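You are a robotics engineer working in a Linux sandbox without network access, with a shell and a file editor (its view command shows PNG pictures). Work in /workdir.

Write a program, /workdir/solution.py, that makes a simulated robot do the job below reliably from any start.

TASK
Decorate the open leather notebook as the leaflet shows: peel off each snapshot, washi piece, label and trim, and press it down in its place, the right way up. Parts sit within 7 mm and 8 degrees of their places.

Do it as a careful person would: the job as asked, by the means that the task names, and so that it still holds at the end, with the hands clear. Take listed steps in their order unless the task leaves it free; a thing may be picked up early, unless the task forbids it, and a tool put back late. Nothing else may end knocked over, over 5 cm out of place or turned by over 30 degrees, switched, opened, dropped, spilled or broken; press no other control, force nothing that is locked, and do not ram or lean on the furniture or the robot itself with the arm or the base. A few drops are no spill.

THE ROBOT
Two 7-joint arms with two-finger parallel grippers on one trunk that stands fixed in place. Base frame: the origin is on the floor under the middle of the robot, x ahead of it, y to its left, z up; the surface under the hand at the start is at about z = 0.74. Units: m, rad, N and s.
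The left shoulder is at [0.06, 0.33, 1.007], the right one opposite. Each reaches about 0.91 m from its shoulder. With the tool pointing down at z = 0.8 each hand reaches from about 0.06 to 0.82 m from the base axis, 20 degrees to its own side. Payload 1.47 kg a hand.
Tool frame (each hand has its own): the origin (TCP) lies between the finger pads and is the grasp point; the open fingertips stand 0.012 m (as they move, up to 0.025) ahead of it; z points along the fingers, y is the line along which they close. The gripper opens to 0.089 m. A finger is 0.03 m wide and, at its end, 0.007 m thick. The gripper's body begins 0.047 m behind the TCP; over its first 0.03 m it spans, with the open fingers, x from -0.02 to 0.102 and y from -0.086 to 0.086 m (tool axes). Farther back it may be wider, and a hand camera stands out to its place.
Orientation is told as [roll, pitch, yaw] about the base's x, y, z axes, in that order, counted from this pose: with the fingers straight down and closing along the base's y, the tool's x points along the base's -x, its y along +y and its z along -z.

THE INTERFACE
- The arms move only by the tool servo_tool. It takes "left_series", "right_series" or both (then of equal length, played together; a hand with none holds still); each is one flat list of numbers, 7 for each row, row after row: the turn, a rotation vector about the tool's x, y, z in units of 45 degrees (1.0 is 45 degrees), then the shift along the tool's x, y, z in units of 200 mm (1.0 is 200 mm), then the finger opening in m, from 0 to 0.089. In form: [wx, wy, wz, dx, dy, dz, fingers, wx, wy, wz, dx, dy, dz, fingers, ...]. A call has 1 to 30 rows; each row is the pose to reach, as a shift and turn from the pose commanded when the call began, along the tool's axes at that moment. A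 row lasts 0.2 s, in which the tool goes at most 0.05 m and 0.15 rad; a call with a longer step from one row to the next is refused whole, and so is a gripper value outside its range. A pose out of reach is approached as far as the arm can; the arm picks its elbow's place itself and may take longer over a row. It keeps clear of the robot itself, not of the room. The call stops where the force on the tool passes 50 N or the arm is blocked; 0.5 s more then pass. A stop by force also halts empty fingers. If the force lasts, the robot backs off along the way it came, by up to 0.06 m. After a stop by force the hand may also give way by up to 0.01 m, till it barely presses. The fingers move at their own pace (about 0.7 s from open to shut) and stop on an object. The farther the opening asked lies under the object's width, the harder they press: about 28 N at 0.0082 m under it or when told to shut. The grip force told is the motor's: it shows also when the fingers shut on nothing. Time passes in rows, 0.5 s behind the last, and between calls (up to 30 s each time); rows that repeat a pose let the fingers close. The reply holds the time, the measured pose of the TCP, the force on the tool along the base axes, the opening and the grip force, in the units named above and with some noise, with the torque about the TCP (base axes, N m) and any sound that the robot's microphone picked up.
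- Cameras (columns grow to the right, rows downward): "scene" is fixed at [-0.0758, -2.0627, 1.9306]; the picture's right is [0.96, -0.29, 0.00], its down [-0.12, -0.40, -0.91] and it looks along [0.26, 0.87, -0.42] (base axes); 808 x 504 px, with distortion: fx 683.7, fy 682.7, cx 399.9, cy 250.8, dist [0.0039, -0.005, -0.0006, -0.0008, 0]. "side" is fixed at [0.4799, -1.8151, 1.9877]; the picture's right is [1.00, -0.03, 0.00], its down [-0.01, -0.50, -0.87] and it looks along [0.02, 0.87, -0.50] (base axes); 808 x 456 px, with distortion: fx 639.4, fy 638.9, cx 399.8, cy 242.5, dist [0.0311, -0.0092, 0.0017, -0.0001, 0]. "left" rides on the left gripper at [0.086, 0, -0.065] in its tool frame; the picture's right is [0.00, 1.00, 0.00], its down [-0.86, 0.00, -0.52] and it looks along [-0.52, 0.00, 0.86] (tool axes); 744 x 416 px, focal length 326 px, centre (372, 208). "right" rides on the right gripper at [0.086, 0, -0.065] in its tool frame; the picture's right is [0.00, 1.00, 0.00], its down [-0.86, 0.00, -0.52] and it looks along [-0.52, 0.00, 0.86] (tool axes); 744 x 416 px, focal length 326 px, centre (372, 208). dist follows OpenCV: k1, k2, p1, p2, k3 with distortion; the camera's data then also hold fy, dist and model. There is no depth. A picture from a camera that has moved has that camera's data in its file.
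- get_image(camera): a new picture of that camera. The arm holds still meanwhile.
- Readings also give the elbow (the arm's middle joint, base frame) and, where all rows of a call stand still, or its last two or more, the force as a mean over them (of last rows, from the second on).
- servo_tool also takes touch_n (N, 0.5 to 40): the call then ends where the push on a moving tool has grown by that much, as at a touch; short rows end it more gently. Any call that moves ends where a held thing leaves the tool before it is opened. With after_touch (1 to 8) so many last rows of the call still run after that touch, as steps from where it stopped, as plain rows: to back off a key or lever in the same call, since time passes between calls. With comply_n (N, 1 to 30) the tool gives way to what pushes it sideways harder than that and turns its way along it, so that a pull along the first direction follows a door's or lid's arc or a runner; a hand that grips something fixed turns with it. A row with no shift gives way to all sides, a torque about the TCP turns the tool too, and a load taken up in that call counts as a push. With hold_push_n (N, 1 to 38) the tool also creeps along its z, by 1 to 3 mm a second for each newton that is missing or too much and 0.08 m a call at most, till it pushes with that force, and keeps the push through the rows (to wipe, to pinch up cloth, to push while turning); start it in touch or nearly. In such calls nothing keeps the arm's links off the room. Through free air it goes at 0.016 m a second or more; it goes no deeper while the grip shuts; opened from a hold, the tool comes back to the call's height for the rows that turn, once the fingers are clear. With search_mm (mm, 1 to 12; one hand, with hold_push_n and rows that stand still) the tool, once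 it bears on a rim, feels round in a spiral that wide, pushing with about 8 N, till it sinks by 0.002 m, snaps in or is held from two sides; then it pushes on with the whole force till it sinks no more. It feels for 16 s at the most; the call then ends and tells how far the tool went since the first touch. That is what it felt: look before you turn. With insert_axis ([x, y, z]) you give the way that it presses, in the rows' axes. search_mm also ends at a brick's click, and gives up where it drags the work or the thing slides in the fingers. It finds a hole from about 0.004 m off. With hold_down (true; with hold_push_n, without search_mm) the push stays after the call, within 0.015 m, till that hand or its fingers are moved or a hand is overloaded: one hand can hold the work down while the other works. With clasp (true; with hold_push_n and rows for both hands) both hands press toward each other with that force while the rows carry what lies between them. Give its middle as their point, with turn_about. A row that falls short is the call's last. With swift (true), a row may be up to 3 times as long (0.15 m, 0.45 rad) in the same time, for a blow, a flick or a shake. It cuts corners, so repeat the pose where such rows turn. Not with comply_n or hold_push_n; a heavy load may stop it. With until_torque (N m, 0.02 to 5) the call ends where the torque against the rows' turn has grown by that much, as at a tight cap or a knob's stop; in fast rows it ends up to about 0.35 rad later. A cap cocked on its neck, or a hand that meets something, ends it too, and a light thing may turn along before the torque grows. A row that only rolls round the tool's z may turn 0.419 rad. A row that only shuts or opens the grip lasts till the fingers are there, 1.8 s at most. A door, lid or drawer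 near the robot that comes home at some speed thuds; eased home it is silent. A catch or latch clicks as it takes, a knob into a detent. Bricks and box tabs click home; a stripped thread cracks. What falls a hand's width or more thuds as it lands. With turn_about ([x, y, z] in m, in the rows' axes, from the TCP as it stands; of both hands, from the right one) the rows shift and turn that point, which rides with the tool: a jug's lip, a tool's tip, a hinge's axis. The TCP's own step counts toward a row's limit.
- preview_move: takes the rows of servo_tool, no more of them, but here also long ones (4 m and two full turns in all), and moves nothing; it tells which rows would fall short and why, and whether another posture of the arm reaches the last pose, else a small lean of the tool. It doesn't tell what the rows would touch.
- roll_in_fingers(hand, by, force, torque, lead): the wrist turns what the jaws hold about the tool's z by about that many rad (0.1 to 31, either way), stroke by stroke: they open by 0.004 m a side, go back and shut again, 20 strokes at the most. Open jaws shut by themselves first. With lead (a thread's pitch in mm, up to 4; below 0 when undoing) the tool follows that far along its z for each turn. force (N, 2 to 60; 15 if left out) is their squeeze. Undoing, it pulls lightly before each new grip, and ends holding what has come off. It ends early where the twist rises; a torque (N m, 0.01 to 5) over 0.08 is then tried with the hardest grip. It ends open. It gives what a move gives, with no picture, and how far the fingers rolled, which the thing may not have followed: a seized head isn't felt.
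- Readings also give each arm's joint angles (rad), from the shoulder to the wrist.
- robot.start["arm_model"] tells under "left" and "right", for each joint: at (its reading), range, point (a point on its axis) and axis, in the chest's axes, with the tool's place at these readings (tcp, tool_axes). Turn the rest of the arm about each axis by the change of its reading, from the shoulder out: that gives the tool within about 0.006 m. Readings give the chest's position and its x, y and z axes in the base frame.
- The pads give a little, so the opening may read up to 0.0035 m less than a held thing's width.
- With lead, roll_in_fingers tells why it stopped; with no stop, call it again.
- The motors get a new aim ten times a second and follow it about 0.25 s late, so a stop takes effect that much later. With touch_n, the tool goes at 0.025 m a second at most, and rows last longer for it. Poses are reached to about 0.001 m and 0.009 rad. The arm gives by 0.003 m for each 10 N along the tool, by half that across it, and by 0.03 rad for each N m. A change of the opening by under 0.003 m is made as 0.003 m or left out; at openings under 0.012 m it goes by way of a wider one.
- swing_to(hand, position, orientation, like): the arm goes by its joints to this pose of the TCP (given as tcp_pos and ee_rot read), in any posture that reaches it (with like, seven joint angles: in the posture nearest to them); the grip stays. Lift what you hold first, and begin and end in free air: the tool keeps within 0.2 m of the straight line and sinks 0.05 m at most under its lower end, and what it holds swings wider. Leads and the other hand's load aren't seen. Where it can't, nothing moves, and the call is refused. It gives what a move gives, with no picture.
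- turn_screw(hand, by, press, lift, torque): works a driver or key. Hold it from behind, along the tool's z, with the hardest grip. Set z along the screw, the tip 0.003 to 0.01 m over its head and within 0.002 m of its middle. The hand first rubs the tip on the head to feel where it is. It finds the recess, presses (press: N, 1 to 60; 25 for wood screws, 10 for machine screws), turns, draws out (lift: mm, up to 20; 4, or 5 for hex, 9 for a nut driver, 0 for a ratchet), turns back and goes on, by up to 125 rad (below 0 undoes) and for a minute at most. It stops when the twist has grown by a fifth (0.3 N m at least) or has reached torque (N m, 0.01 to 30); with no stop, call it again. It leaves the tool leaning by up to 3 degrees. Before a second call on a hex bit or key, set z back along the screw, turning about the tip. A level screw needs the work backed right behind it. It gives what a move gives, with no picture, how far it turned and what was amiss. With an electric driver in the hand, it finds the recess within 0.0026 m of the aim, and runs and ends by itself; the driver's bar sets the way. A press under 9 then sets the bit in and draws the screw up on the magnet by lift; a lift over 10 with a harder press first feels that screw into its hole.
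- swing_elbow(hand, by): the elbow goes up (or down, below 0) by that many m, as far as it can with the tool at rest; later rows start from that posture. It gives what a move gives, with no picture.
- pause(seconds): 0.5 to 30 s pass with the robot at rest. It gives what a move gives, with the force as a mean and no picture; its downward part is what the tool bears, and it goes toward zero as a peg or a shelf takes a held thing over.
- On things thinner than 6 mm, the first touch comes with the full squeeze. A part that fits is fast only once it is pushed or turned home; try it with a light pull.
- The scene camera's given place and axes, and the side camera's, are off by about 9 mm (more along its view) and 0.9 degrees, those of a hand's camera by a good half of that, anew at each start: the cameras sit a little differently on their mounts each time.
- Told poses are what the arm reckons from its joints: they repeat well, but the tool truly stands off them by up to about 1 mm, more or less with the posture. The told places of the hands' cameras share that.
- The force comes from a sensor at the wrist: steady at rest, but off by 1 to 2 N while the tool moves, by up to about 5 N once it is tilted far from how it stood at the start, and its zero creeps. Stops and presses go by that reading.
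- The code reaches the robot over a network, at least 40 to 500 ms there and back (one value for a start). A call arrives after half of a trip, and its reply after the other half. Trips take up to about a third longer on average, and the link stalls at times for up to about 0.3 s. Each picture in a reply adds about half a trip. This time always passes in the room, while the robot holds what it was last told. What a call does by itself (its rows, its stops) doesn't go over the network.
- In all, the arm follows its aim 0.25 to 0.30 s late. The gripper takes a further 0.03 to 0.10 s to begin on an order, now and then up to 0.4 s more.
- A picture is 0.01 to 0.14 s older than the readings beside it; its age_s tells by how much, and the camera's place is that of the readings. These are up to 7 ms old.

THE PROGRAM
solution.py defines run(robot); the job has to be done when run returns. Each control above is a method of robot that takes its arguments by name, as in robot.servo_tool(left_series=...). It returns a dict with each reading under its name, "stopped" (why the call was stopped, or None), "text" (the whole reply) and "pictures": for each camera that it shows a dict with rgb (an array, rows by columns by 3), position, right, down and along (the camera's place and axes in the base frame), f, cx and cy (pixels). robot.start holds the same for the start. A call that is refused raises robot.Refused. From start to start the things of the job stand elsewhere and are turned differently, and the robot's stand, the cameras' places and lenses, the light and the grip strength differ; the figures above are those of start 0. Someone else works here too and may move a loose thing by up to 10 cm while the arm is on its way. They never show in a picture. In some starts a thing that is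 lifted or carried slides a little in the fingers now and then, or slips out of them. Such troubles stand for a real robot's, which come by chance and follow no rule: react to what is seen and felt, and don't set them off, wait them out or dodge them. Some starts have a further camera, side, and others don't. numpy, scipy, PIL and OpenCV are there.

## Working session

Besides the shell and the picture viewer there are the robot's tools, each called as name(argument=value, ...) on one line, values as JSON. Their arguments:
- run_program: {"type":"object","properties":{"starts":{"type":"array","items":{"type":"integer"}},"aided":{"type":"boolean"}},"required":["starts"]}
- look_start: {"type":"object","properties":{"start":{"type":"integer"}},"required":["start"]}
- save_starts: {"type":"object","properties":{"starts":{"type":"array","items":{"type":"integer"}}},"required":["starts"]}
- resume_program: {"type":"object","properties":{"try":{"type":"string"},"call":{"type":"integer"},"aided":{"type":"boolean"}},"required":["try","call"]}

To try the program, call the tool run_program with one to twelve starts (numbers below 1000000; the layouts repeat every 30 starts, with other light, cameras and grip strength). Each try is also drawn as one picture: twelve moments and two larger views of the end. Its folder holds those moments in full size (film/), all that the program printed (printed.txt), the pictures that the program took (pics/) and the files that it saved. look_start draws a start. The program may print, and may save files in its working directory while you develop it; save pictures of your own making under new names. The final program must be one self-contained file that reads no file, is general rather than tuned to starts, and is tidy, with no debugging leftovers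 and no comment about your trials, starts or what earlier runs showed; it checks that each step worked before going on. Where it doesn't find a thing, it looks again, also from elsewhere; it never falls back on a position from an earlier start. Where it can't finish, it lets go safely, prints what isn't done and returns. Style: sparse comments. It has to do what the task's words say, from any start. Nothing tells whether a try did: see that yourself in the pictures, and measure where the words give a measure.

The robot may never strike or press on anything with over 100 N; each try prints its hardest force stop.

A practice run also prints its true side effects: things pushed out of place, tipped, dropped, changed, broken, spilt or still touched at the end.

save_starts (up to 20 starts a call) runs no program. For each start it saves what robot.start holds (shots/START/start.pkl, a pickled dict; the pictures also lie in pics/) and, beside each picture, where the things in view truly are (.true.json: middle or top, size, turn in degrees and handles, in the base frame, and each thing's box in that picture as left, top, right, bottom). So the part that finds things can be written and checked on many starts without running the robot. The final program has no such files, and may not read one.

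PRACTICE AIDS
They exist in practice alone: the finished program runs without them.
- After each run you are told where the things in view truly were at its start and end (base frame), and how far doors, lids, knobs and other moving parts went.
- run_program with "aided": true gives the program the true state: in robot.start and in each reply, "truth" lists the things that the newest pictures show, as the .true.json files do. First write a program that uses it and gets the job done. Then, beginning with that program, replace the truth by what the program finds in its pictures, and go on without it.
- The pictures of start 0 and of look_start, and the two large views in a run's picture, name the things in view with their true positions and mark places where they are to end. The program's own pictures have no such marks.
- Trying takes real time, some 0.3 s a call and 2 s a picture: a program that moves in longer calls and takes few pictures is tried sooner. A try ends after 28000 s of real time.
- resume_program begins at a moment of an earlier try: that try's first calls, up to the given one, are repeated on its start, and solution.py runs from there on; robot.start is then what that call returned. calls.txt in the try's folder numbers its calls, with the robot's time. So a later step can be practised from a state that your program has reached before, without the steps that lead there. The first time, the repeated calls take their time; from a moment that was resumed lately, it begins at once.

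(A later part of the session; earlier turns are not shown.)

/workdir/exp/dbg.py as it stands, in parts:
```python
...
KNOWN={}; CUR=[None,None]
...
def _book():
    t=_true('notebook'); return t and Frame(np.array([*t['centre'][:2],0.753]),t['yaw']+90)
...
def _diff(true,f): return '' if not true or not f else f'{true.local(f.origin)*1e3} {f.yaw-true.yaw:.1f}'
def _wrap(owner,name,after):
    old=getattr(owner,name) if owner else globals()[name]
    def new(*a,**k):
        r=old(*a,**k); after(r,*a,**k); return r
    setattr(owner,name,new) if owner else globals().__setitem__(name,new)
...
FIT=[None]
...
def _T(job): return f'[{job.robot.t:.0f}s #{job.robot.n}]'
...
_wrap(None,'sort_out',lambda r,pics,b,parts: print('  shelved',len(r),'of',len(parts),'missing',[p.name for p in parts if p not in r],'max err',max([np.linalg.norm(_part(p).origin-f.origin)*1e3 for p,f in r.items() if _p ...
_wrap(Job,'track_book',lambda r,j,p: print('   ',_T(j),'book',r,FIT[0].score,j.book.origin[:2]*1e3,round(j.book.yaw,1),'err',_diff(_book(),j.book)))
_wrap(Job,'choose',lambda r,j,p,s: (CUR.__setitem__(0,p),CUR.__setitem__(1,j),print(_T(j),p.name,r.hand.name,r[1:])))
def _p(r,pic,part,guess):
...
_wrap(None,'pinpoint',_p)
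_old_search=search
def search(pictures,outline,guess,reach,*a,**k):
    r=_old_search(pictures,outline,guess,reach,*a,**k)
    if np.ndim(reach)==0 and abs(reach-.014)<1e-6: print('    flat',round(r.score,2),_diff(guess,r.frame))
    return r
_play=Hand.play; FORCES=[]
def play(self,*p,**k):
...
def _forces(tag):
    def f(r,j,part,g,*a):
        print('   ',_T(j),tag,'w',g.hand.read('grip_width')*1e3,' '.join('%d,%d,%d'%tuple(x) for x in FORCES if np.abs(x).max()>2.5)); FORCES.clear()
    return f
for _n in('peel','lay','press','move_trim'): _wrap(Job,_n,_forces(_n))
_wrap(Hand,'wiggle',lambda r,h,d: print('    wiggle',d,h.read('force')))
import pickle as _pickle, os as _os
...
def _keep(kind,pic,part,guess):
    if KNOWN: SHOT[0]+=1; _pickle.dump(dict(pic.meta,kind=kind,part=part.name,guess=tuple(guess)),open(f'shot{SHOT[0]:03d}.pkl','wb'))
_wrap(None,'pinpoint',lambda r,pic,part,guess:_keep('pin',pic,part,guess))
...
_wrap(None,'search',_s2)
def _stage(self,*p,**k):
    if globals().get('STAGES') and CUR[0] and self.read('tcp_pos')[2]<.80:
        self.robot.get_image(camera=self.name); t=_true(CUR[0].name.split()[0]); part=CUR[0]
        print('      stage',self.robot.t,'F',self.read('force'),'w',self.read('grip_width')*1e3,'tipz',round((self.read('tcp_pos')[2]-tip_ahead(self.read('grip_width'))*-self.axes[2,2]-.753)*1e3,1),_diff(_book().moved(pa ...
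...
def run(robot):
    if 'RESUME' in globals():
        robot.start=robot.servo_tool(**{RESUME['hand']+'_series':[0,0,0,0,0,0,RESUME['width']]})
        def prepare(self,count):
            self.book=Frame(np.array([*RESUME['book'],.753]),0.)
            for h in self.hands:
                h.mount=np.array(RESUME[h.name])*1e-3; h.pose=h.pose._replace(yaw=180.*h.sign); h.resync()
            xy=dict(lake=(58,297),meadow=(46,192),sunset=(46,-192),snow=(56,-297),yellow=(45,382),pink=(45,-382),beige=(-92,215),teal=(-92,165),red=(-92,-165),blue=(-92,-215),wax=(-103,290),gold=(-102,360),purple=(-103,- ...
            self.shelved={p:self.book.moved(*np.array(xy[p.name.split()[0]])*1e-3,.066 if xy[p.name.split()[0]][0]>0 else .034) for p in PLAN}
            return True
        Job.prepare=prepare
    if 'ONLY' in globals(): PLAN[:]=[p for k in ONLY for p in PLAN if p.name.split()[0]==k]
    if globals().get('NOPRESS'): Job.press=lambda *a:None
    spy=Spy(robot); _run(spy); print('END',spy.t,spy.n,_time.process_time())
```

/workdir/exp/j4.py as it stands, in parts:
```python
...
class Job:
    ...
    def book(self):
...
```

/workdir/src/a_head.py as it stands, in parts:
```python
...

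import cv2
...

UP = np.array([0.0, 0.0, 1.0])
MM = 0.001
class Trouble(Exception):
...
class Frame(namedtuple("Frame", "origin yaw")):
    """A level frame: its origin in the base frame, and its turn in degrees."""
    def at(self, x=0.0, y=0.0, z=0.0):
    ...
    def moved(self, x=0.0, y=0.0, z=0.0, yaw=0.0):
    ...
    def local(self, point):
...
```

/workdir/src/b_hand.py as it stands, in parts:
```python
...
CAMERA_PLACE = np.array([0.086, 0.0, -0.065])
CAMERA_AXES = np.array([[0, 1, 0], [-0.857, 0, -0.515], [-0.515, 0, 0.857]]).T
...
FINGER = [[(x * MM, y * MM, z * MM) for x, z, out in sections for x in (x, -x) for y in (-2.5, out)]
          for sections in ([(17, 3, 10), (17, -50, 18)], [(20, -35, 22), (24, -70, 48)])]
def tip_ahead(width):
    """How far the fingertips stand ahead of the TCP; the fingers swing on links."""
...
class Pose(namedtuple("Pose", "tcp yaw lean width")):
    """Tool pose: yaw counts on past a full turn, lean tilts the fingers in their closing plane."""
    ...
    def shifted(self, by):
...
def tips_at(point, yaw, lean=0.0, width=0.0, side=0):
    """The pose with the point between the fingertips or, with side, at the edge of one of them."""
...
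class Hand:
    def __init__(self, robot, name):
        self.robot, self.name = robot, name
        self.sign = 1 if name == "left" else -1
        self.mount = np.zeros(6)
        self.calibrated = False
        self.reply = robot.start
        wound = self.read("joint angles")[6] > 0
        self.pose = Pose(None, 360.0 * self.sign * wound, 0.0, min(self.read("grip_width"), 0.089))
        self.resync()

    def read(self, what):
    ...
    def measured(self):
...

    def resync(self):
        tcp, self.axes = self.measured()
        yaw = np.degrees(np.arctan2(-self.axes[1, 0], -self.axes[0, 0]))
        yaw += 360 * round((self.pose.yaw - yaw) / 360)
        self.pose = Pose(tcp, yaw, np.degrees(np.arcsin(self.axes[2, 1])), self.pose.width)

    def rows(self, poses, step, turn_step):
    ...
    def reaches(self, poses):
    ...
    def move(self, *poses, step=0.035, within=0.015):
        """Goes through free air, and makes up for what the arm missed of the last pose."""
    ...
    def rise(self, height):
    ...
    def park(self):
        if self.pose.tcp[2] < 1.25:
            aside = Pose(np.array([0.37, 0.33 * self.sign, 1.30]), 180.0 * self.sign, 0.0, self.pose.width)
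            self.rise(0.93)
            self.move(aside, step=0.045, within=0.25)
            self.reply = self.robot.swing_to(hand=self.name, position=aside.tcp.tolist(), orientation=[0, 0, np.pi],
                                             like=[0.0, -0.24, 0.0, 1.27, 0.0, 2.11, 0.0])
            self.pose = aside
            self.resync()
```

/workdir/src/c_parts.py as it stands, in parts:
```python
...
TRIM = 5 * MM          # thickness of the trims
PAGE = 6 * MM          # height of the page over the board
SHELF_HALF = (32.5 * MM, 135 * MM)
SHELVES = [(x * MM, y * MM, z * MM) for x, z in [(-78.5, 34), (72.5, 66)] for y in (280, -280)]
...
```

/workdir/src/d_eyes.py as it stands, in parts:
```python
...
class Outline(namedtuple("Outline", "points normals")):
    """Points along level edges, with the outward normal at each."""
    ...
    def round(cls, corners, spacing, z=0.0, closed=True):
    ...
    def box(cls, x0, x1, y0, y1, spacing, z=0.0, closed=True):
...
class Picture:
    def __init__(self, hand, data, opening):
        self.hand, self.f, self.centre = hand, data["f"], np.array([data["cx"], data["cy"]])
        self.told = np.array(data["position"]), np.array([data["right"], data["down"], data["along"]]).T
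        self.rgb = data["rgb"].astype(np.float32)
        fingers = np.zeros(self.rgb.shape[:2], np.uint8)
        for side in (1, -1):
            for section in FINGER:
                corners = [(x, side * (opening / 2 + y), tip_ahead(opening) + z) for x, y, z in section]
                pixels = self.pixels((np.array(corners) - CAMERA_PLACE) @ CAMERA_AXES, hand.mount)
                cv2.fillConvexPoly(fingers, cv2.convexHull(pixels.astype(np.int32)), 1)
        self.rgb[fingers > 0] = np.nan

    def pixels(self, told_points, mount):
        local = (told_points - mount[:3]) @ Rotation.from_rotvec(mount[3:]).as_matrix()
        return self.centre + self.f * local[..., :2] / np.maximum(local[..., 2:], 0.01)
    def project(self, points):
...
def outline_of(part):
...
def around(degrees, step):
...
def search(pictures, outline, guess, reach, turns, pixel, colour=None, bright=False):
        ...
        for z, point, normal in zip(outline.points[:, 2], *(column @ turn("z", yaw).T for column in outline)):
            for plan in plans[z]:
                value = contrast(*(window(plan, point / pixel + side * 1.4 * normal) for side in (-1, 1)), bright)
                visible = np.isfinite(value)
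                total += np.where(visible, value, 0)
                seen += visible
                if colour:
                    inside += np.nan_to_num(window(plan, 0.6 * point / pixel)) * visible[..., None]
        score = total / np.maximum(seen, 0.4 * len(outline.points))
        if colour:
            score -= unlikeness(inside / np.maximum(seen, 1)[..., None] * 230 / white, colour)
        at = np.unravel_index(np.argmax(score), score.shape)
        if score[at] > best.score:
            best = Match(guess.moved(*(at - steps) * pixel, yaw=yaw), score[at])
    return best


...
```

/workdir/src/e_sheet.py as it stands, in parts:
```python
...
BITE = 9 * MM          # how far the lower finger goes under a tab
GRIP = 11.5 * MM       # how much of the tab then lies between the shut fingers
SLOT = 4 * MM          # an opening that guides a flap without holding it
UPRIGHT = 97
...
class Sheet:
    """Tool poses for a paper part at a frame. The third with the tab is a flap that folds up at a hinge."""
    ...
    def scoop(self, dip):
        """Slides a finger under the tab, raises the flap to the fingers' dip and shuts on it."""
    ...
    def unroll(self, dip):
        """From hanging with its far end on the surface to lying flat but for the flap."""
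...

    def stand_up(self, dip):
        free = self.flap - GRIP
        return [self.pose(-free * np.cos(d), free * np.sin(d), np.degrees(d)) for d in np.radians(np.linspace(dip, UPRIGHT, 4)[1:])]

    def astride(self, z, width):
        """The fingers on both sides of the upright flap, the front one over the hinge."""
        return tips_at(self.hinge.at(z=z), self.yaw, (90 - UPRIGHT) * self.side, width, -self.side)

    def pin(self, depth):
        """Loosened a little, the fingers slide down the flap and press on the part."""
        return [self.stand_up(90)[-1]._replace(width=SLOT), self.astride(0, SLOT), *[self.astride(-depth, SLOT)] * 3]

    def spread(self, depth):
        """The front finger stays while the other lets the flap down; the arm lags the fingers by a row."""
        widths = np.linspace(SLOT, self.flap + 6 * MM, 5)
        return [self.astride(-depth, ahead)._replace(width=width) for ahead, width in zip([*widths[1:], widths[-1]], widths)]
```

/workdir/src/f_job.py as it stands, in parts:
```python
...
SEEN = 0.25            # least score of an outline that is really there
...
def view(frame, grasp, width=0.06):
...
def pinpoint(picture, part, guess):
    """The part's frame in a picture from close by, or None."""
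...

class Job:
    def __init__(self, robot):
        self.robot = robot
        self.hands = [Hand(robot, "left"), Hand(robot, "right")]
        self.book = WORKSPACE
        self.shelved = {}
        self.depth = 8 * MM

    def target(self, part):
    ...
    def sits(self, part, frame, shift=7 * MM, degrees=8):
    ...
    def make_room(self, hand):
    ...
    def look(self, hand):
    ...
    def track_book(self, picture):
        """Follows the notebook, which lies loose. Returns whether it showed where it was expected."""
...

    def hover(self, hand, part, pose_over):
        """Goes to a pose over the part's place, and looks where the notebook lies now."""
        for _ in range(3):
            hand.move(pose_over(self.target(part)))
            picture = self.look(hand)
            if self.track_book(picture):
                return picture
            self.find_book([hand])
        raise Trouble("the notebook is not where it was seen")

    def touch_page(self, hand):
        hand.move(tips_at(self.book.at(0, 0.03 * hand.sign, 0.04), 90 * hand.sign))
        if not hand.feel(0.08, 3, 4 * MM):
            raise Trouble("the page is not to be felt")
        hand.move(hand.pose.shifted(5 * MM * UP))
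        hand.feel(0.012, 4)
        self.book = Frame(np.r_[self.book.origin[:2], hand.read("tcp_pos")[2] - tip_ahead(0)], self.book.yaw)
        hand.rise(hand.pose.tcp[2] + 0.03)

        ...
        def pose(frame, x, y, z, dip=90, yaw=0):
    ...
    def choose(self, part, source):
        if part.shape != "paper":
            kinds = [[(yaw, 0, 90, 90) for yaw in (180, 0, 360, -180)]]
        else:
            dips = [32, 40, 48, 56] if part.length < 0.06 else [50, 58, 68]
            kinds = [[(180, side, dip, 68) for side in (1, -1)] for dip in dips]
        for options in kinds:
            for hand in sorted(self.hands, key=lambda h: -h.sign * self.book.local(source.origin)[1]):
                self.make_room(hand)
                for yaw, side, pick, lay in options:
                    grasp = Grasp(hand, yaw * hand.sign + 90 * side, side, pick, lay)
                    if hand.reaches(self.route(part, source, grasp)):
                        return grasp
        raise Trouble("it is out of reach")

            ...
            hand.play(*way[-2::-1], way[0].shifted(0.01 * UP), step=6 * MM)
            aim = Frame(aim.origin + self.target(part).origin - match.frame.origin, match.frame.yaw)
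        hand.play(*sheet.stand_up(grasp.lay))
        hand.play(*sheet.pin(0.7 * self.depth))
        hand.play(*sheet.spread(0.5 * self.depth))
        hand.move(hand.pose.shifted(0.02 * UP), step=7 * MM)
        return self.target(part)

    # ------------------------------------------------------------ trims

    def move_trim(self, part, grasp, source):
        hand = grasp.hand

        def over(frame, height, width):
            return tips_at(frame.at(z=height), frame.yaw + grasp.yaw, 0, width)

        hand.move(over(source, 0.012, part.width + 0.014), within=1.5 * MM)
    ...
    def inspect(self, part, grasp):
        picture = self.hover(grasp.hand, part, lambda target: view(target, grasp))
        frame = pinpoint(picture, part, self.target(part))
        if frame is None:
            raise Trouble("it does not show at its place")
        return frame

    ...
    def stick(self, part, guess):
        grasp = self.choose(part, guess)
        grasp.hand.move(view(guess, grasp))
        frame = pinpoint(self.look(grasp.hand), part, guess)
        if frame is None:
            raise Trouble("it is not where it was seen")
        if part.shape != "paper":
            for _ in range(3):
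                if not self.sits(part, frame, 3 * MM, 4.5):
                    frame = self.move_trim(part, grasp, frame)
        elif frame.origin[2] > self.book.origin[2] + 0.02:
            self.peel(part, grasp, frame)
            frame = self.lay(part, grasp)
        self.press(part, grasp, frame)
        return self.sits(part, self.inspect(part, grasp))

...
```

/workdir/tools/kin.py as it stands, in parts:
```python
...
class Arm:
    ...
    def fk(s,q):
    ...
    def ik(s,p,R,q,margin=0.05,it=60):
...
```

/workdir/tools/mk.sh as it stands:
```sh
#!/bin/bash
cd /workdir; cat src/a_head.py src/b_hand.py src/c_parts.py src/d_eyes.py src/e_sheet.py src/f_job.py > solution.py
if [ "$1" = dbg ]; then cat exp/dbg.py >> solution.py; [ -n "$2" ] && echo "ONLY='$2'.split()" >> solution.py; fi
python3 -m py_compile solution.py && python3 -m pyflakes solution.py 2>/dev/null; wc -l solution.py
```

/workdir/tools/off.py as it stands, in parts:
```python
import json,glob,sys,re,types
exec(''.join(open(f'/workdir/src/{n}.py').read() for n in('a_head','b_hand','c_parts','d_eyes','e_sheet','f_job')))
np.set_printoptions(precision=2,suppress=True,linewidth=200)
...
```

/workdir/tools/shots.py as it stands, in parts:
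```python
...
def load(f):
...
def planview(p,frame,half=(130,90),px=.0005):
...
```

View /workdir/view/a.png

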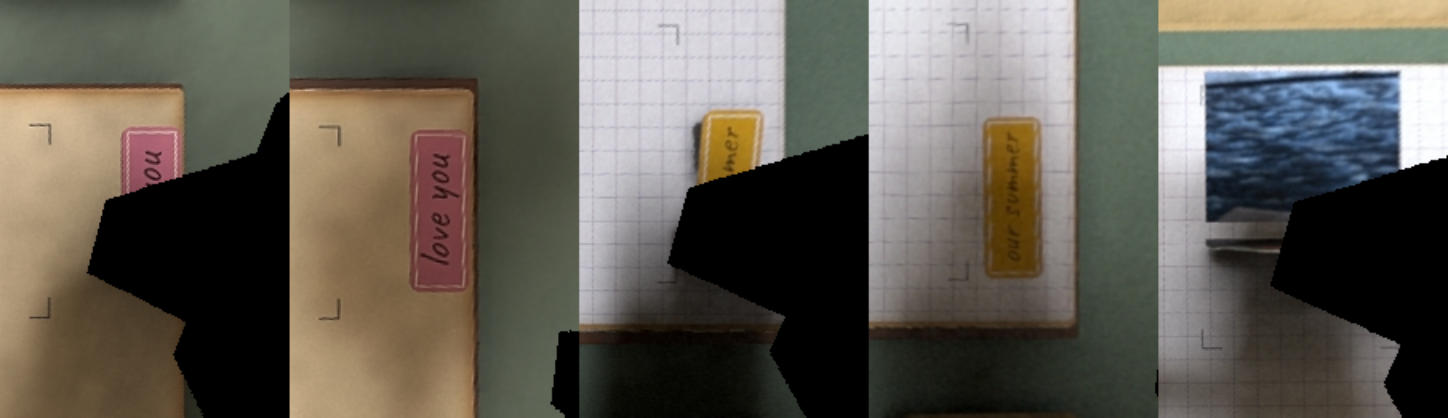

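```bash
cd /workdir; python3 - <<'E'
import re
def sub(f,a,b):
    s=open(f).read(); assert s.count(a)==1,(f,a,s.count(a)); open(f,'w').write(s.replace(a,b))
B,C,D,S,J=[f'src/{n}.py' for n in('b_hand','c_parts','d_eyes','e_sheet','f_job')]
sub(B,"        self.calibrated = False\n","")
sub(C,"PAGE = 6 * MM          # height of the page over the board\n","")
sub(B,'''            self.rise(0.93)
            self.move(aside, step=0.045, within=0.25)
''','''            self.play(self.pose.shifted(max(0.93 - self.pose.tcp[2], 0) * UP), aside, step=0.04)
            self.resync()
            if self.pose.tcp[2] < 1.05:
                raise Trouble(f"the {self.name} hand does not get clear of the desk")
''')
sub(B,'''    def resync(self):''','''    def tip_height(self):
        tcp, axes = self.measured()
        return tcp[2] + tip_ahead(self.read("grip_width")) * axes[2, 2]

    def wrist_flipped(self):
        return self.read("joint angles")[5] < 0

    def resync(self):''')
sub(D,'''        fingers = np.zeros(self.rgb.shape[:2], np.uint8)
        for side in (1, -1):
            for section in FINGER:
                corners = [(x, side * (opening / 2 + y), tip_ahead(opening) + z) for x, y, z in section]
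                pixels = self.pixels((np.array(corners) - CAMERA_PLACE) @ CAMERA_AXES, hand.mount)
                cv2.fillConvexPoly(fingers, cv2.convexHull(pixels.astype(np.int32)), 1)
        self.rgb[fingers > 0] = np.nan
''','''        for side in (1, -1):
            for section in FINGER:
                corners = [(x, side * (opening / 2 + y), tip_ahead(opening) + z) for x, y, z in section]
                self.hide(self.pixels((np.array(corners) - CAMERA_PLACE) @ CAMERA_AXES, hand.mount))

    def hide(self, pixels, inside=True):
        hull = cv2.convexHull(pixels.clip(-20000, 20000).astype(np.int32))
        self.rgb[cv2.fillConvexPoly(np.zeros(self.rgb.shape[:2], np.uint8), hull, 1) == inside] = np.nan
''')
sub(S,"GRIP = 11.5 * MM       #","GRIP = 9.5 * MM        #")
sub(S,"# an opening that guides a flap without holding it","# an opening that holds a flap so lightly that it can slide")
sub(S,'''        """Loosened a little, the fingers slide down the flap and press on the part."""
        return [self.stand_up(90)[-1]._replace(width=SLOT), self.astride(0, SLOT), *[self.astride(-depth, SLOT)] * 3]
''','''        """The fingers slide down the flap and press on the part."""
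        return [self.astride(-depth, 0.0)._replace(width=SLOT)] * 3
''')
sub(S,"widths = np.linspace(SLOT, self.flap + 6 * MM, 5)","widths = np.linspace(0, self.flap + 6 * MM, 5)[1:]")
E
grep -n "def lay" -A28 src/f_job.py | head -5
```

```text
192:    def lay(self, part, grasp):
193-        hand = grasp.hand
194-        self.hover(hand, part, lambda target: Sheet(part, target, grasp).unroll(grasp.lay)[0].shifted(0.085 * UP))
195-        flat = Outline.box(6 * MM - part.length / 6, part.length / 2, -part.width / 2, part.width / 2, 2 * MM, closed=False)
196-        aim = self.target(part)
```

```bash
cd /workdir; cat > tools/ed.py <<'E'
def sub(f,a,b):
    s=open(f).read(); assert s.count(a)==1,(f,a,s.count(a)); open(f,'w').write(s.replace(a,b))
def between(f,a,z,b):
    s=open(f).read(); assert s.count(a)==1,(f,a,s.count(a)); i=s.index(a); j=s.index(z,i+1); open(f,'w').write(s[:i]+b+s[j:])
A,B,C,D,S,J=[f'/workdir/src/{n}.py' for n in('a_head','b_hand','c_parts','d_eyes','e_sheet','f_job')]
E
python3 - <<'E'
exec(open('tools/ed.py').read())
sub(S,"widths = np.linspace(0, self.flap + 6 * MM, 5)[1:]","widths = np.linspace(SLOT, self.flap + 6 * MM, 5)")
between(S,"    def stand_up(","    def astride",'''    def stand_up(self, dip):
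        """Folds the flap upright, then eases the grip."""
        free = self.flap - GRIP
        way = [self.pose(-free * np.cos(d), free * np.sin(d), np.degrees(d)) for d in np.radians(np.linspace(dip, UPRIGHT, 4)[1:])]
        return way + [way[-1]._replace(width=SLOT)]

''')
between(J,"    def lay(self","    # ------------------------------------------------------------ trims",'''    def lay(self, part, grasp):
        hand = grasp.hand

        def above(target):
            return Sheet(part, target, grasp).unroll(grasp.lay)[0].shifted(0.085 * UP)

        self.hover(hand, part, above)
        sheet = Sheet(part, self.target(part), grasp)
        if not hand.reaches(sheet.unroll(grasp.lay) + sheet.stand_up(grasp.lay)):
            hand.park()
            self.hover(hand, part, above)
        flat = Outline.box(6 * MM - part.length / 6, part.length / 2, -part.width / 2, part.width / 2, 2 * MM, closed=False)
        aim = self.target(part)
        for last in (False, False, True):
            sheet = Sheet(part, aim, grasp)
            way = sheet.unroll(grasp.lay)
            hand.move(way[0].shifted(0.01 * UP), step=0.02, within=2 * MM)
            hand.play(*way, step=6 * MM)
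            picture = self.look(hand)
            self.track_book(picture)
            self.single_out(part, picture)
            match = search([picture], flat, self.target(part), 14 * MM, around(12, 2), 0.5 * MM, part.colour)
            if last or match.score < SEEN or self.sits(part, match.frame, 3 * MM, 3):
                break
            hand.play(*way[-2::-1], way[0].shifted(0.01 * UP), step=6 * MM)
            aim = self.target(part).moved(*match.frame.local(aim.origin), yaw=aim.yaw - match.frame.yaw)
        self.release(hand, sheet, grasp.lay)

    def release(self, hand, sheet, dip):
        """Pins the part before letting go, or the springy flap would push it away."""
        hand.play(*sheet.stand_up(dip))
        unloaded = hand.read("force")[2]
        for depth in 0.6 * self.depth + np.arange(3) * 4 * MM:
            hand.play(*sheet.pin(depth))
            if hand.tip_height() < self.book.origin[2] + 1.5 * MM or hand.read("force")[2] - unloaded > PRESS:
                break
        hand.play(*sheet.spread(0.5 * self.depth))
        hand.play(hand.pose.shifted(0.02 * UP), step=7 * MM)
        hand.resync()

''')
sub(J,'''            frame = self.lay(part, grasp)
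''','''            self.lay(part, grasp)
            frame = self.inspect(part, grasp)
''')
sub(J,'''    def hover(self''','''    def single_out(self, part, picture):
        """Hides the edges that could be taken for the part's: the pages' rims and the parts laid before it."""
        def area(frame, length, width):
            return picture.project(np.array([frame.at(x * length, y * width) for x in (0.5, -0.5) for y in (0.5, -0.5)]))

        picture.hide(area(self.book, 0.208, 0.218), inside=False)
        for other in PLAN[:PLAN.index(part)]:
            picture.hide(area(self.target(other), other.length + 3 * MM, other.width + 3 * MM))

    def hover(self''')
sub(J,'''        frame = pinpoint(picture, part, self.target(part))
''','''        self.single_out(part, picture)
        frame = pinpoint(picture, part, self.target(part))
''')
sub(J,'''            dips = [32, 40, 48, 56] if part.length < 0.06 else [50, 58, 68]
            kinds = [[(180, side, dip, 68) for side in (1, -1)] for dip in dips]
''','''            dips = [32, 40, 48, 56] if part.length < 0.06 else [50, 58, 68, 76]
            kinds = [[(180, side, dip, max(dip, 68)) for side in (1, -1)] for dip in dips]
''')
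sub(J,'''                self.make_room(hand)
                for yaw''','''                self.make_room(hand)
                if hand.wrist_flipped():
                    hand.park()
                for yaw''')
sub(J,'''hand.read("tcp_pos")[2] - tip_ahead(0)]''','''hand.tip_height()]''')
E
cat > /tmp/t7.py <<'E'
exec(open('/workdir/tools/shots.py').read())
for f in sorted(glob.glob(sys.argv[1])):
    p,part,g,t,d=load(f)
    if g.origin[2]>.77: continue
    j=Job.__new__(Job); j.book=Frame(*d['book']); j.single_out(part,p)
    if d['kind']=='pin':
        r=pinpoint(p,part,g); print(part.name,'pin',r and (t.local(r.origin)*1e3,r.yaw-t.yaw))
    else:
        flat = Outline.box(6 * MM - part.length / 6, part.length / 2, -part.width / 2, part.width / 2, 2 * MM, closed=False)
        import time; t0=time.time(); m=search([p], flat, g, 14 * MM, around(12, 2), 0.5 * MM, part.colour); print(part.name,'flat',round(m.score,2),g.local(m.frame.origin)*1e3,m.frame.yaw-g.yaw,'true',g.local(t.origin)*1e3,t.yaw-g.yaw,round(time.time()-t0,2))
E
python3 /tmp/t7.py 'runs/056_start39/shot*.pkl'
```

```text
pink label flat 0.56 [-1.5 -1.5  0. ] 0.0 true [ 5.   -1.58  0.  ] 0.05602516322517204 0.06
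pink label pin (array([ -7.89, -14.32,   0.  ]), np.float64(11.727000555989846))
yellow label flat 0.56 [ 3.  -0.5  0. ] 2.0 true [7.44 1.53 0.  ] 0.05418626363683643 0.06
yellow label pin (array([ 0.17, -0.48,  0.  ]), np.float64(-0.02271192383153675))
lake snapshot flat 0.67 [-0.  -0.5  0. ] 2.0 true [10.3  0.1  0. ] 0.46819631541594203 0.12
```

```bash
cd /workdir; python3 - <<'E'
exec(open('/workdir/tools/shots.py').read())
p,part,g,t,d=load('runs/056_start39/shot003.pkl')
j=Job.__new__(Job); j.book=Frame(*d['book']); j.single_out(part,p)
o=outline_of(part)
r=search([p],o,g,16*MM,around(10,2),MM,part.colour); print(r.score,g.local(r.frame.origin),r.frame.yaw-g.yaw)
for c in (part.colour,None):
    r=search([p],o,t,2*MM,around(2,2),MM,c); print(r.score,g.local(r.frame.origin))
im=planview(p,g); print(im[130,90],im[130,50])
cv2.imwrite('view/a.png',cv2.resize(im,None,fx=2.5,fy=2.5))
E
```

```text
0.40982356521188656 [-0.01 -0.02  0.  ] 10.0
0.3988420944550311 [-0. -0.  0.]
0.46787549857981503 [-0. -0.  0.]
[ 66  64 121] [0 0 0]
```

View /workdir/view/a.png

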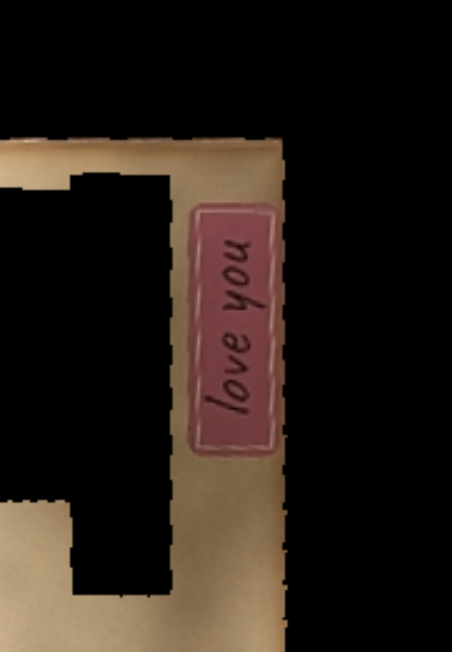

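```bash
cd /workdir; python3 - <<'E'
exec(open('tools/ed.py').read())
sub(D,'''        score = total / np.maximum(seen, 0.4 * len(outline.points))
        if colour:
''','''        # A part gains nothing by lying where less of it can be seen than at the guess.
        score = total / np.maximum(seen, max(0.4 * len(outline.points), seen[tuple(steps)] if colour else 0))
        if colour:
''')
s=open('exp/dbg.py').read()
s=s.replace("print(_T(j),p.name,r.hand.name,r[1:])","print(_T(j),p.name,r.hand.name,r[1:],r.hand.read('joint angles'))")
s=s.replace("_wrap(Hand,'wiggle'","_wrap(Hand,'reaches',lambda r,h,p: None if r or len(p)>9 or len(p)==1 else print('    NOREACH',len(p),h.read('joint angles')))\n_wrap(Hand,'wiggle'")
s=s.replace("tag,'w',g.hand.read('grip_width')*1e3,","tag,'w',round(g.hand.read('grip_width')*1e3,1),'q',g.hand.read('joint angles')[[2,4,5,6]],")
s=s.replace("""print('   ',_T(j),'book',r,FIT""","""None if r and (not _book() or np.linalg.norm(_book().origin[:2]-j.book.origin[:2])<.002) else print('   ',_T(j),'book',r,FIT""")
open('exp/dbg.py','w').write(s)
E
python3 /tmp/t7.py 'runs/056_start39/shot*.pkl'; tools/mk.sh dbg
```

```text
pink label flat 0.47 [-1. -0.  0.] -12.0 true [ 5.   -1.58  0.  ] 0.05602516322517204 0.06
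pink label pin (array([ 0.07, -1.78,  0.  ]), np.float64(-0.2729994440101535))
yellow label flat 0.56 [ 3.  -0.5  0. ] 2.0 true [7.44 1.53 0.  ] 0.05418626363683643 0.06
yellow label pin (array([ 0.17, -0.48,  0.  ]), np.float64(-0.02271192383153675))
lake snapshot flat 0.67 [-0.  -0.5  0. ] 2.0 true [10.3  0.1  0. ] 0.46819631541594203 0.12
920 solution.py
```

```bash
cd /workdir; python3 - <<'E'
exec(open('/workdir/tools/shots.py').read())
for k in (2,5,8):
    p,part,g,t,d=load(f'runs/056_start39/shot00{k}.pkl')
    j=Job.__new__(Job); j.book=Frame(*d['book']); j.single_out(part,p)
    flat = Outline.box(6 * MM - part.length / 6, part.length / 2, -part.width / 2, part.width / 2, 2 * MM, closed=False)
    print([(y,round(float(m.score),2),tuple((g.local(m.frame.origin)*1e3)[:2].round(1).tolist())) for y in range(-12,13,3) for m in [search([p], flat, g, 14 * MM, [y], 0.5 * MM, part.colour)]])
    if k==2: cv2.imwrite('view/a.png',cv2.resize(planview(p,g),None,fx=2.5,fy=2.5))
E
```

```text
[(-12, 0.47, (-1.0, -0.0)), (-9, 0.42, (-1.5, 0.5)), (-6, 0.43, (-0.0, -1.0)), (-3, 0.34, (0.0, -0.5)), (0, 0.45, (-0.5, -1.0)), (3, 0.35, (0.5, -2.0)), (6, 0.32, (0.5, -2.5)), (9, 0.36, (-1.5, -4.5)), (12, 0.39, (-0.5, -5.5))]
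[(-12, 0.46, (5.0, 1.0)), (-9, 0.48, (3.5, 3.0)), (-6, 0.49, (3.0, 0.5)), (-3, 0.5, (3.0, -2.0)), (0, 0.47, (3.0, -1.0)), (3, 0.56, (3.0, -1.0)), (6, 0.52, (3.0, -2.0)), (9, 0.49, (3.0, -3.5)), (12, 0.5, (3.5, -4.0))]
[(-12, 0.4, (-4.0, 5.5)), (-9, 0.44, (-4.5, 4.5)), (-6, 0.48, (2.5, 2.5)), (-3, 0.57, (3.5, 1.0)), (0, 0.64, (0.5, 0.5)), (3, 0.65, (1.0, -1.0)), (6, 0.57, (1.5, -2.5)), (9, 0.49, (1.5, -3.0)), (12, 0.42, (-0.5, -5.0))]
```

View /workdir/view/a.png

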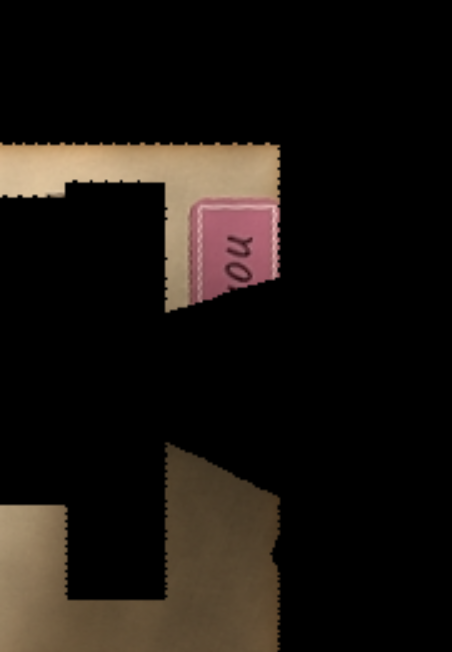

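```bash
cd /workdir; python3 - <<'E'
exec(open('tools/ed.py').read())
sub(J,'''            match = search([picture], flat, self.target(part), 14 * MM, around(12, 2), 0.5 * MM, part.colour)
            if last or match.score < SEEN or self.sits(part, match.frame, 3 * MM, 3):
                break
''','''            frame = pinpoint_held(picture, part, self.target(part))
            if last or frame is None or self.sits(part, frame, 3 * MM, 4.5):
                break
''')
sub(J,"aim = self.target(part).moved(*match.frame.local(aim.origin), yaw=aim.yaw - match.frame.yaw)","aim = self.target(part).moved(*frame.local(aim.origin), yaw=aim.yaw - frame.yaw)")
sub(J,"        flat = Outline.box(6 * MM - part.length / 6, part.length / 2, -part.width / 2, part.width / 2, 2 * MM, closed=False)\n","")
sub(J,'''class Job:''','''def pinpoint_held(picture, part, guess):
    """The same for a sheet whose flap is still held; so little of it shows that a turn has to be evident."""
    outline = Outline.box(6 * MM - part.length / 6, part.length / 2, -part.width / 2, part.width / 2, 2 * MM, closed=False)
    match = max((search([picture], outline, guess, 14 * MM, [yaw], 0.5 * MM, part.colour) for yaw in around(14, 2)),
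                key=lambda m: m.score - 0.012 * abs(m.frame.yaw - guess.yaw))
    if match.score > SEEN:
        return match.frame


class Job:''')
s=open('exp/dbg.py').read()
i=s.index('_old_search=search'); j=s.index('_play=Hand.play')
s=s[:i]+"_wrap(None,'pinpoint_held',lambda r,pic,part,g: print('    flat',_diff(g,r)))\n"+s[j:]
i=s.index('def _s2'); j=s.index('def _stage')
s=s[:i]+"_wrap(None,'pinpoint_held',lambda r,pic,part,guess:_keep('flat',pic,part,guess))\n"+s[j:]
s=s.replace("    if KNOWN: SHOT[0]+=1;","    SHOT[0]+=1;")
open('exp/dbg.py','w').write(s)
E
tools/mk.sh dbg
```

```text
922 solution.py
```

run_program(starts=[47], aided=true)

```text
start 47: the program ran to its end; ended at 374 s after 285 calls; force stops 0; side effects: spread sunset is still touched; picture: runs/059_start47/film.png
truly, at the start (base frame, m): small lake snapshot middle [0.498, 0.347, 0.819], turned -90.0 degrees; small meadow snapshot middle [0.486, 0.242, 0.819], turned -90.0 degrees; small sunset snapshot middle [0.486, -0.142, 0.819], turned -90.0 degrees; small snow snapshot middle [0.496, -0.247, 0.819], turned -90.0 degrees; long beige washi piece middle [0.348, 0.265, 0.787], turned 0.0 degrees; long teal washi piece middle [0.348, 0.215, 0.787], turned 0.0 degrees; long red washi piece middle [0.348, -0.115, 0.787], turned 0.0 degrees; long blue washi piece middle [0.348, -0.165, 0.787], turned 0.0 degrees; yellow caption label middle [0.485, 0.432, 0.819], turned 0.0 degrees; pink caption label middle [0.485, -0.332, 0.819], turned 0.0 degrees; stick-on wax seal middle [0.337, 0.34, 0.79], turned -90.0 degrees; stick-on gold star middle [0.338, 0.41, 0.79], turned -90.0 degrees; stick-on purple heart middle [0.337, -0.24, 0.79], turned -90.0 degrees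; stick-on mint button middle [0.337, -0.31, 0.79], turned -90.0 degrees; sticker project board middle [0.405, 0.05, 0.779], turned -90.0 degrees; open leather notebook middle [0.44, 0.05, 0.75], turned -90.0 degrees
truly, at the end (base frame, m): small lake snapshot middle [0.498, 0.348, 0.819], turned -90.0 degrees; small meadow snapshot middle [0.486, 0.243, 0.819], turned -90.0 degrees; small sunset snapshot middle [0.497, -0.073, 0.957], turned -14.0 degrees; small snow snapshot middle [0.419, -0.017, 0.753], turned -90.0 degrees; long beige washi piece middle [0.348, 0.265, 0.787], turned 0.0 degrees; long teal washi piece middle [0.349, 0.215, 0.787], turned 0.0 degrees; long red washi piece middle [0.349, -0.115, 0.787], turned 0.0 degrees; long blue washi piece middle [0.349, -0.165, 0.787], turned 0.0 degrees; yellow caption label middle [0.485, 0.433, 0.819], turned 0.0 degrees; pink caption label middle [0.487, -0.331, 0.819], turned 0.0 degrees; stick-on wax seal middle [0.337, 0.34, 0.79], turned -90.0 degrees; stick-on gold star middle [0.338, 0.41, 0.79], turned -90.0 degrees; stick-on purple heart middle [0.338, -0.24, 0.79], turned -90.0 degrees; stick-on mint button middle [0.339, -0.31, 0.79], turned -90.0 degrees; open leather notebook middle [0.442, 0.051, 0.75], turned -90.0 degrees; sticker project board middle [0.406, 0.05, 0.779], turned -90.0 degrees
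 a row can; nothing moved
pink label: row 1 steps farther than a row can; nothing moved
Drawing back: row 1 steps farther than a row can; nothing moved
yellow label: row 1 steps farther than a row can; nothing moved
Drawing back: row 1 steps farther than a row can; nothing moved
yellow label: row 1 steps farther than a row can; nothing moved
Drawing back: row 1 steps farther than a row can; nothing moved
yellow label: row 1 steps farther than a row can; nothing moved
Drawing back: row 1 steps farther than a row can; nothing moved
wax seal: row 1 steps farther than a row can; nothing moved
Drawing back: row 1 steps farther than a row can; nothing moved
wax seal: row 1 steps farther than a row can; nothing moved
Drawing back: row 1 steps farther than a row can; nothing moved
wax seal: row 1 steps farther than a row can; nothing moved
Drawing back: row 1 steps farther than a row can; nothing moved
gold star: row 1 steps farther than a row can; nothing moved
Drawing back: row 1 steps farther than a row can; nothing moved
gold star: row 1 steps farther than a row can; nothing moved
Drawing back: row 1 steps farther than a row can; nothing moved
gold star: row 1 steps farther than a row can; nothing moved
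Drawing back: row 1 steps farther than a row can; nothing moved
purple heart: row 1 steps farther than a row can; nothing moved
Drawing back: row 1 steps farther than a row can; nothing moved
purple heart: row 1 steps farther than a row can; nothing moved
Drawing back: row 1 steps farther than a row can; nothing moved
purple heart: row 1 steps farther than a row can; nothing moved
Drawing back: row 1 steps farther than a row can; nothing moved
mint button: row 1 steps farther than a row can; nothing moved
Drawing back: row 1 steps farther than a row can; nothing moved
mint button: row 1 steps farther than a row can; nothing moved
Drawing back: row 1 steps farther than a row can; nothing moved
mint button: row 1 steps farther than a row can; nothing moved
Drawing back: row 1 steps farther than a row can; nothing moved
Parking: row 1 steps farther than a row can; nothing moved
Drawing back: row 1 steps farther than a row can; nothing moved
Parking: row 1 steps farther than a row can; nothing moved
Drawing back: row 1 steps farther than a row can; nothing moved
Not done: sunset snapshot, meadow snapshot, lake snapshot, teal washi, beige washi, blue washi, red washi, pink label, yellow label, wax seal, gold star, purple heart, mint button
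END 372.9 285 7.792443911
```

```bash
cd /workdir; head -32 runs/059_start47/printed.txt | cut -c1-250; awk '$2>120 && $2<200' runs/059_start47/calls.txt | tr '\n' ';' | sed 's/ s / /g; s/servo_tool/S/g'
```

```text
[4s #4] spot_book True 0.67 [6. 1. 2.] 0.0
[31s #15] spot_book True 0.69 [6.  1.  0.1] 0.0
[50s #30] calibrated left [ 5.2 -1.3 -2.4  0.   8.1 -8.5] 502 [440.9  48.8 753.1] [ 0.9 -1.2  0.1] -0.0
[75s #47] calibrated right [ 0.2  0.5 -2.8 11.8 -4.9  2.9] 587 [439.9  48.5 753.1] [-0.1 -1.5  0.1] 0.0
  shelved 14 of 14 missing [] max err 2.332347755194515
[75s #49] snow snapshot right (-270, -1, 50, 68) [ 0.9  0.1 -0.   2.3 -0.5  0.6  2.9]
    [79s #51] pinpoint 0.57 from guess [-2. -0.  0.] -0.5 err [-0.4 -1.   0.1] -0.5 
    [94s #57] peel w 0.4 q [1.  1.  0.2 1.1] 
    [96s #59] book True 140 [439.1  48.2] -0.0 err [-0.9 -1.8  0.1] -0.0
    [101s #63] book True 46 [438.8  47.6] 0.3 err [-1.2 -2.4  0.1] 0.3
    flat [1. 1. 0.] 0.0
    [110s #67] lay w 31.6 q [1.9 0.9 1.  1.7] -6,-1,20 1,2,5
    [112s #69] pinpoint 0.46 from guess [-0.  1.  0.] -0.5 err [-1.2 -0.6  0.1] -0.4 TRUE OFF [ 0.7 -0.2  0. ] 0.0
    [131s #77] press w 0.0 q [1.9 0.9 0.8 1.7] -5,-2,16 -9,-2,20 -7,-2,18 -7,-4,19 -6,-4,20 -6,-4,21
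    [133s #79] pinpoint 0.45 from guess [-0.  1.  0.] -0.5 err [-0.9 -1.   0.1] -0.3 TRUE OFF [0.7 0.8 0. ] 0.0
[133s #81] sunset snapshot right (-270, -1, 32, 68) [-1.  -0.7  1.6  2.3  0.8  0.8  1.8]
    [135s #83] pinpoint 0.69 from guess [-2. -0.  0.] 0.5 err [-0.5 -1.   0.1] 0.5 
    wiggle 3 [0.7 0.1 0.5]
    [149s #90] peel w 0.4 q [ 1.9  1.1 -0.7  1.4] 0,1,-10
    NOREACH 8 [-2.3 -0.6  3.   1.4  3.  -0.9 -0.7]
sunset snapshot: the right hand does not get clear of the desk
sunset snapshot: row 1 steps farther than a row can; nothing moved
Drawing back: row 1 steps farther than a row can; nothing moved
sunset snapshot: row 1 steps farther than a row can; nothing moved
Drawing back: row 1 steps farther than a row can; nothing moved
meadow snapshot: row 1 steps farther than a row can; nothing moved
Drawing back: row 1 steps farther than a row can; nothing moved
meadow snapshot: row 1 steps farther than a row can; nothing moved
Drawing back: row 1 steps farther than a row can; nothing moved
meadow snapshot: row 1 steps farther than a row can; nothing moved
Drawing back: row 1 steps farther than a row can; nothing moved
lake snapshot: row 1 steps farther than a row can; nothing moved
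73 121.3 S;74 124.1 S;75 127.3 S;76 130.1 S;77 131.1 S;78 132.6 S;79 132.8 get_image;80 133.2 preview_move;81 133.5 preview_move;82 135.3 S;83 135.5 get_image;84 138.4 S;85 139.6 S;86 142.6 S;87 143.7 S;88 145.9 S;89 147.7 S;90 149.1 S;91 151.3 S;92 151.5 get_image;93 151.9 preview_move;94 153.7 S;95 159.8 S;96 160.9 S;97 162.4 S;98 163.6 S;99 170.0 S;100 171.1 S;101 172.1 S;102 174.8 S;103 176.2 S;104 177.8 S;105 178.9 S;106 180.2 S;107 181.6 S;108 183.0 S;109 184.6 S;110 186.0 S;111 187.2 S;112 188.8 S;113 190.0 S;114 191.2 S;115 192.8 S;116 194.3 S;117 195.9 S;118 197.3 S;119 198.5 S;
```

View /workdir/runs/059_start47/film.png

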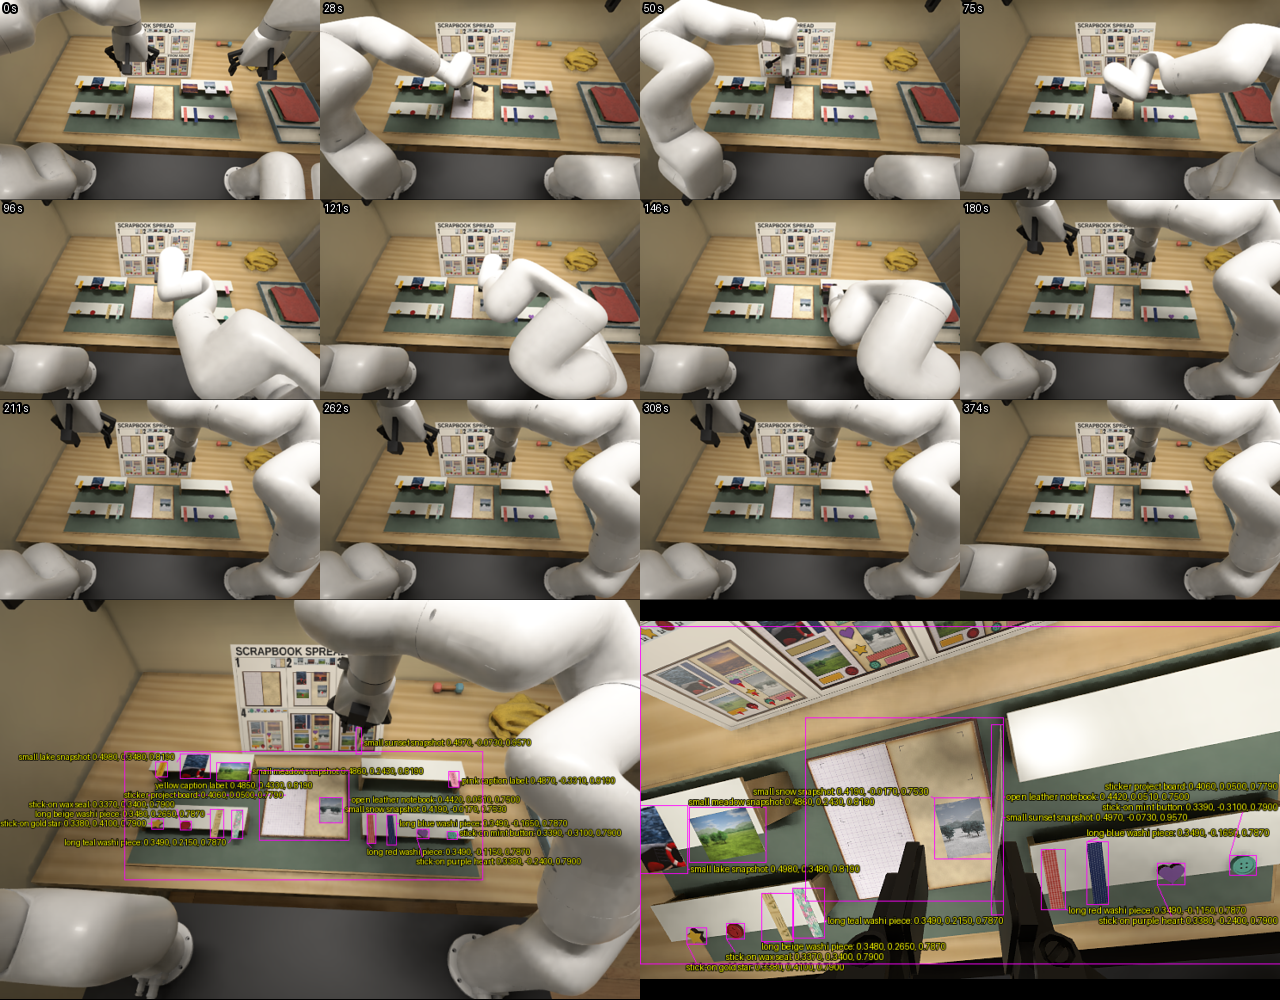

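```bash
cd /workdir; cat > tools/sim.py <<'E'
exec(open('/workdir/tools/off.py').read())
import pickle
from kin import Arm
START=pickle.load(open('/workdir/shots/0/start.pkl','rb'))
ARMS={h:Arm(START,h) for h in('left','right')}
def pose_of(arm,q,yaw):
    p,R,_,_=arm.fk(q); y=np.degrees(np.arctan2(-R[1,0],-R[0,0])); y+=360*round((yaw-y)/360)
    return Pose(p,y,np.degrees(np.arcsin(R[2,1])),0.)
def follow(arm,q,last,poses,step=.02,ts=4):
    h=Hand.__new__(Hand); h.pose=last; Q=[];worst=0
    for r in h.rows(poses,step,ts):
        q,e=arm.ik(r.tcp,r.axes,q,margin=.03,it=8); Q.append(q); worst=max(worst,e)
    return np.array(Q),worst
E
python3 - <<'E'
exec(open('/workdir/tools/sim.py').read())
arm=ARMS['right']; book=Frame(np.array([.44,.05,.753]),0.)
q=np.array([0.9,0.1,0,2.3,-.5,.6,2.9]); last=pose_of(arm,q,-270); print(last)
def go(tag,*poses):
    global q,last
    Q,e=follow(arm,q,last,poses); q=Q[-1]; last=poses[-1]; print(tag,q.round(2),round(e,4),'min q6',Q[:,5].min().round(2))
for part,src,dip in[(PLAN[0],(.496,-.247),50),(PLAN[1],(.486,-.142),32)]:
    g=Grasp(None,-270,-1,dip,68); s=Frame(np.array([*src,.819]),0.); sh=Sheet(part,s,g); sc=sh.scoop(dip)
    go('view',view(s,g)); go('scoop',sc[0].shifted(.03*UP),*sc); go('lift',*sh.unroll(dip)[::-1]); go('rise',last.shifted((.753+.115+part.length-last.tcp[2])*UP))
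    t=book.moved(part.x,part.y,yaw=part.turn); sh=Sheet(part,t,g); go('hover',sh.unroll(68)[0].shifted(.085*UP))
    go('lay',*sh.unroll(68),*sh.stand_up(68)); go('view',view(t,g)); go('press',tips_at(t.at(),-270)); go('view',view(t,g))
E
```

```text
Pose(tcp=array([0.39, 0.03, 0.87]), yaw=np.float64(-271.983464692611), lean=np.float64(-19.383385233216476), width=0.0)
view [ 0.63 -0.18 -0.41  2.38 -0.16  0.76  1.89] 0 min q6 0.58
scoop [-1.24 -0.52  1.32  2.89 -0.81 -0.5   2.68] 0 min q6 -0.58
lift [-0.89 -0.37  0.9   2.78 -1.09 -0.27  2.82] 0 min q6 -0.5
rise [ 0.17 -0.42 -0.06  2.79 -0.88  0.12  2.51] 0 min q6 -0.08
hover [ 0.57 -0.08  0.23  2.36 -0.44  0.63  2.69] 0 min q6 0.17
lay [ 0.9   0.33 -0.2   2.15  0.21  0.77  2.12] 0 min q6 0.26
view [ 1.04  0.08 -0.28  2.31 -0.17  0.63  2.46] 0 min q6 0.63
press [ 0.94  0.34 -0.22  2.23  0.13  0.59  2.2 ] 0 min q6 0.59
view [ 1.07  0.08 -0.31  2.31 -0.16  0.63  2.46] 0 min q6 0.59
view [ 0.92 -0.09 -0.46  2.29 -0.17  0.78  2.13] 0 min q6 0.65
scoop [-1.01 -1.09  1.78  2.89 -0.18 -0.62  3.01] 0 min q6 -0.63
lift [-0.98 -1.03  1.69  2.89 -0.23 -0.58  2.96] 0 min q6 -0.62
rise [-0.72 -0.86  1.3   2.91 -0.37 -0.37  2.82] 0 min q6 -0.54
hover [-1.55 -0.29  2.21  2.13 -0.03  0.54  2.3 ] 0 min q6 -0.26
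lay [-2.16 -0.61  2.71  1.78  0.39  0.93  1.93] 0 min q6 0.23
view [-1.92 -0.36  2.55  2.02  0.14  0.69  2.14] 0 min q6 0.69
press [-2.1  -0.59  2.69  1.88  0.36  0.75  1.96] 0 min q6 0.7
view [-1.91 -0.36  2.54  2.02  0.14  0.69  2.14] 0 min q6 0.69
```

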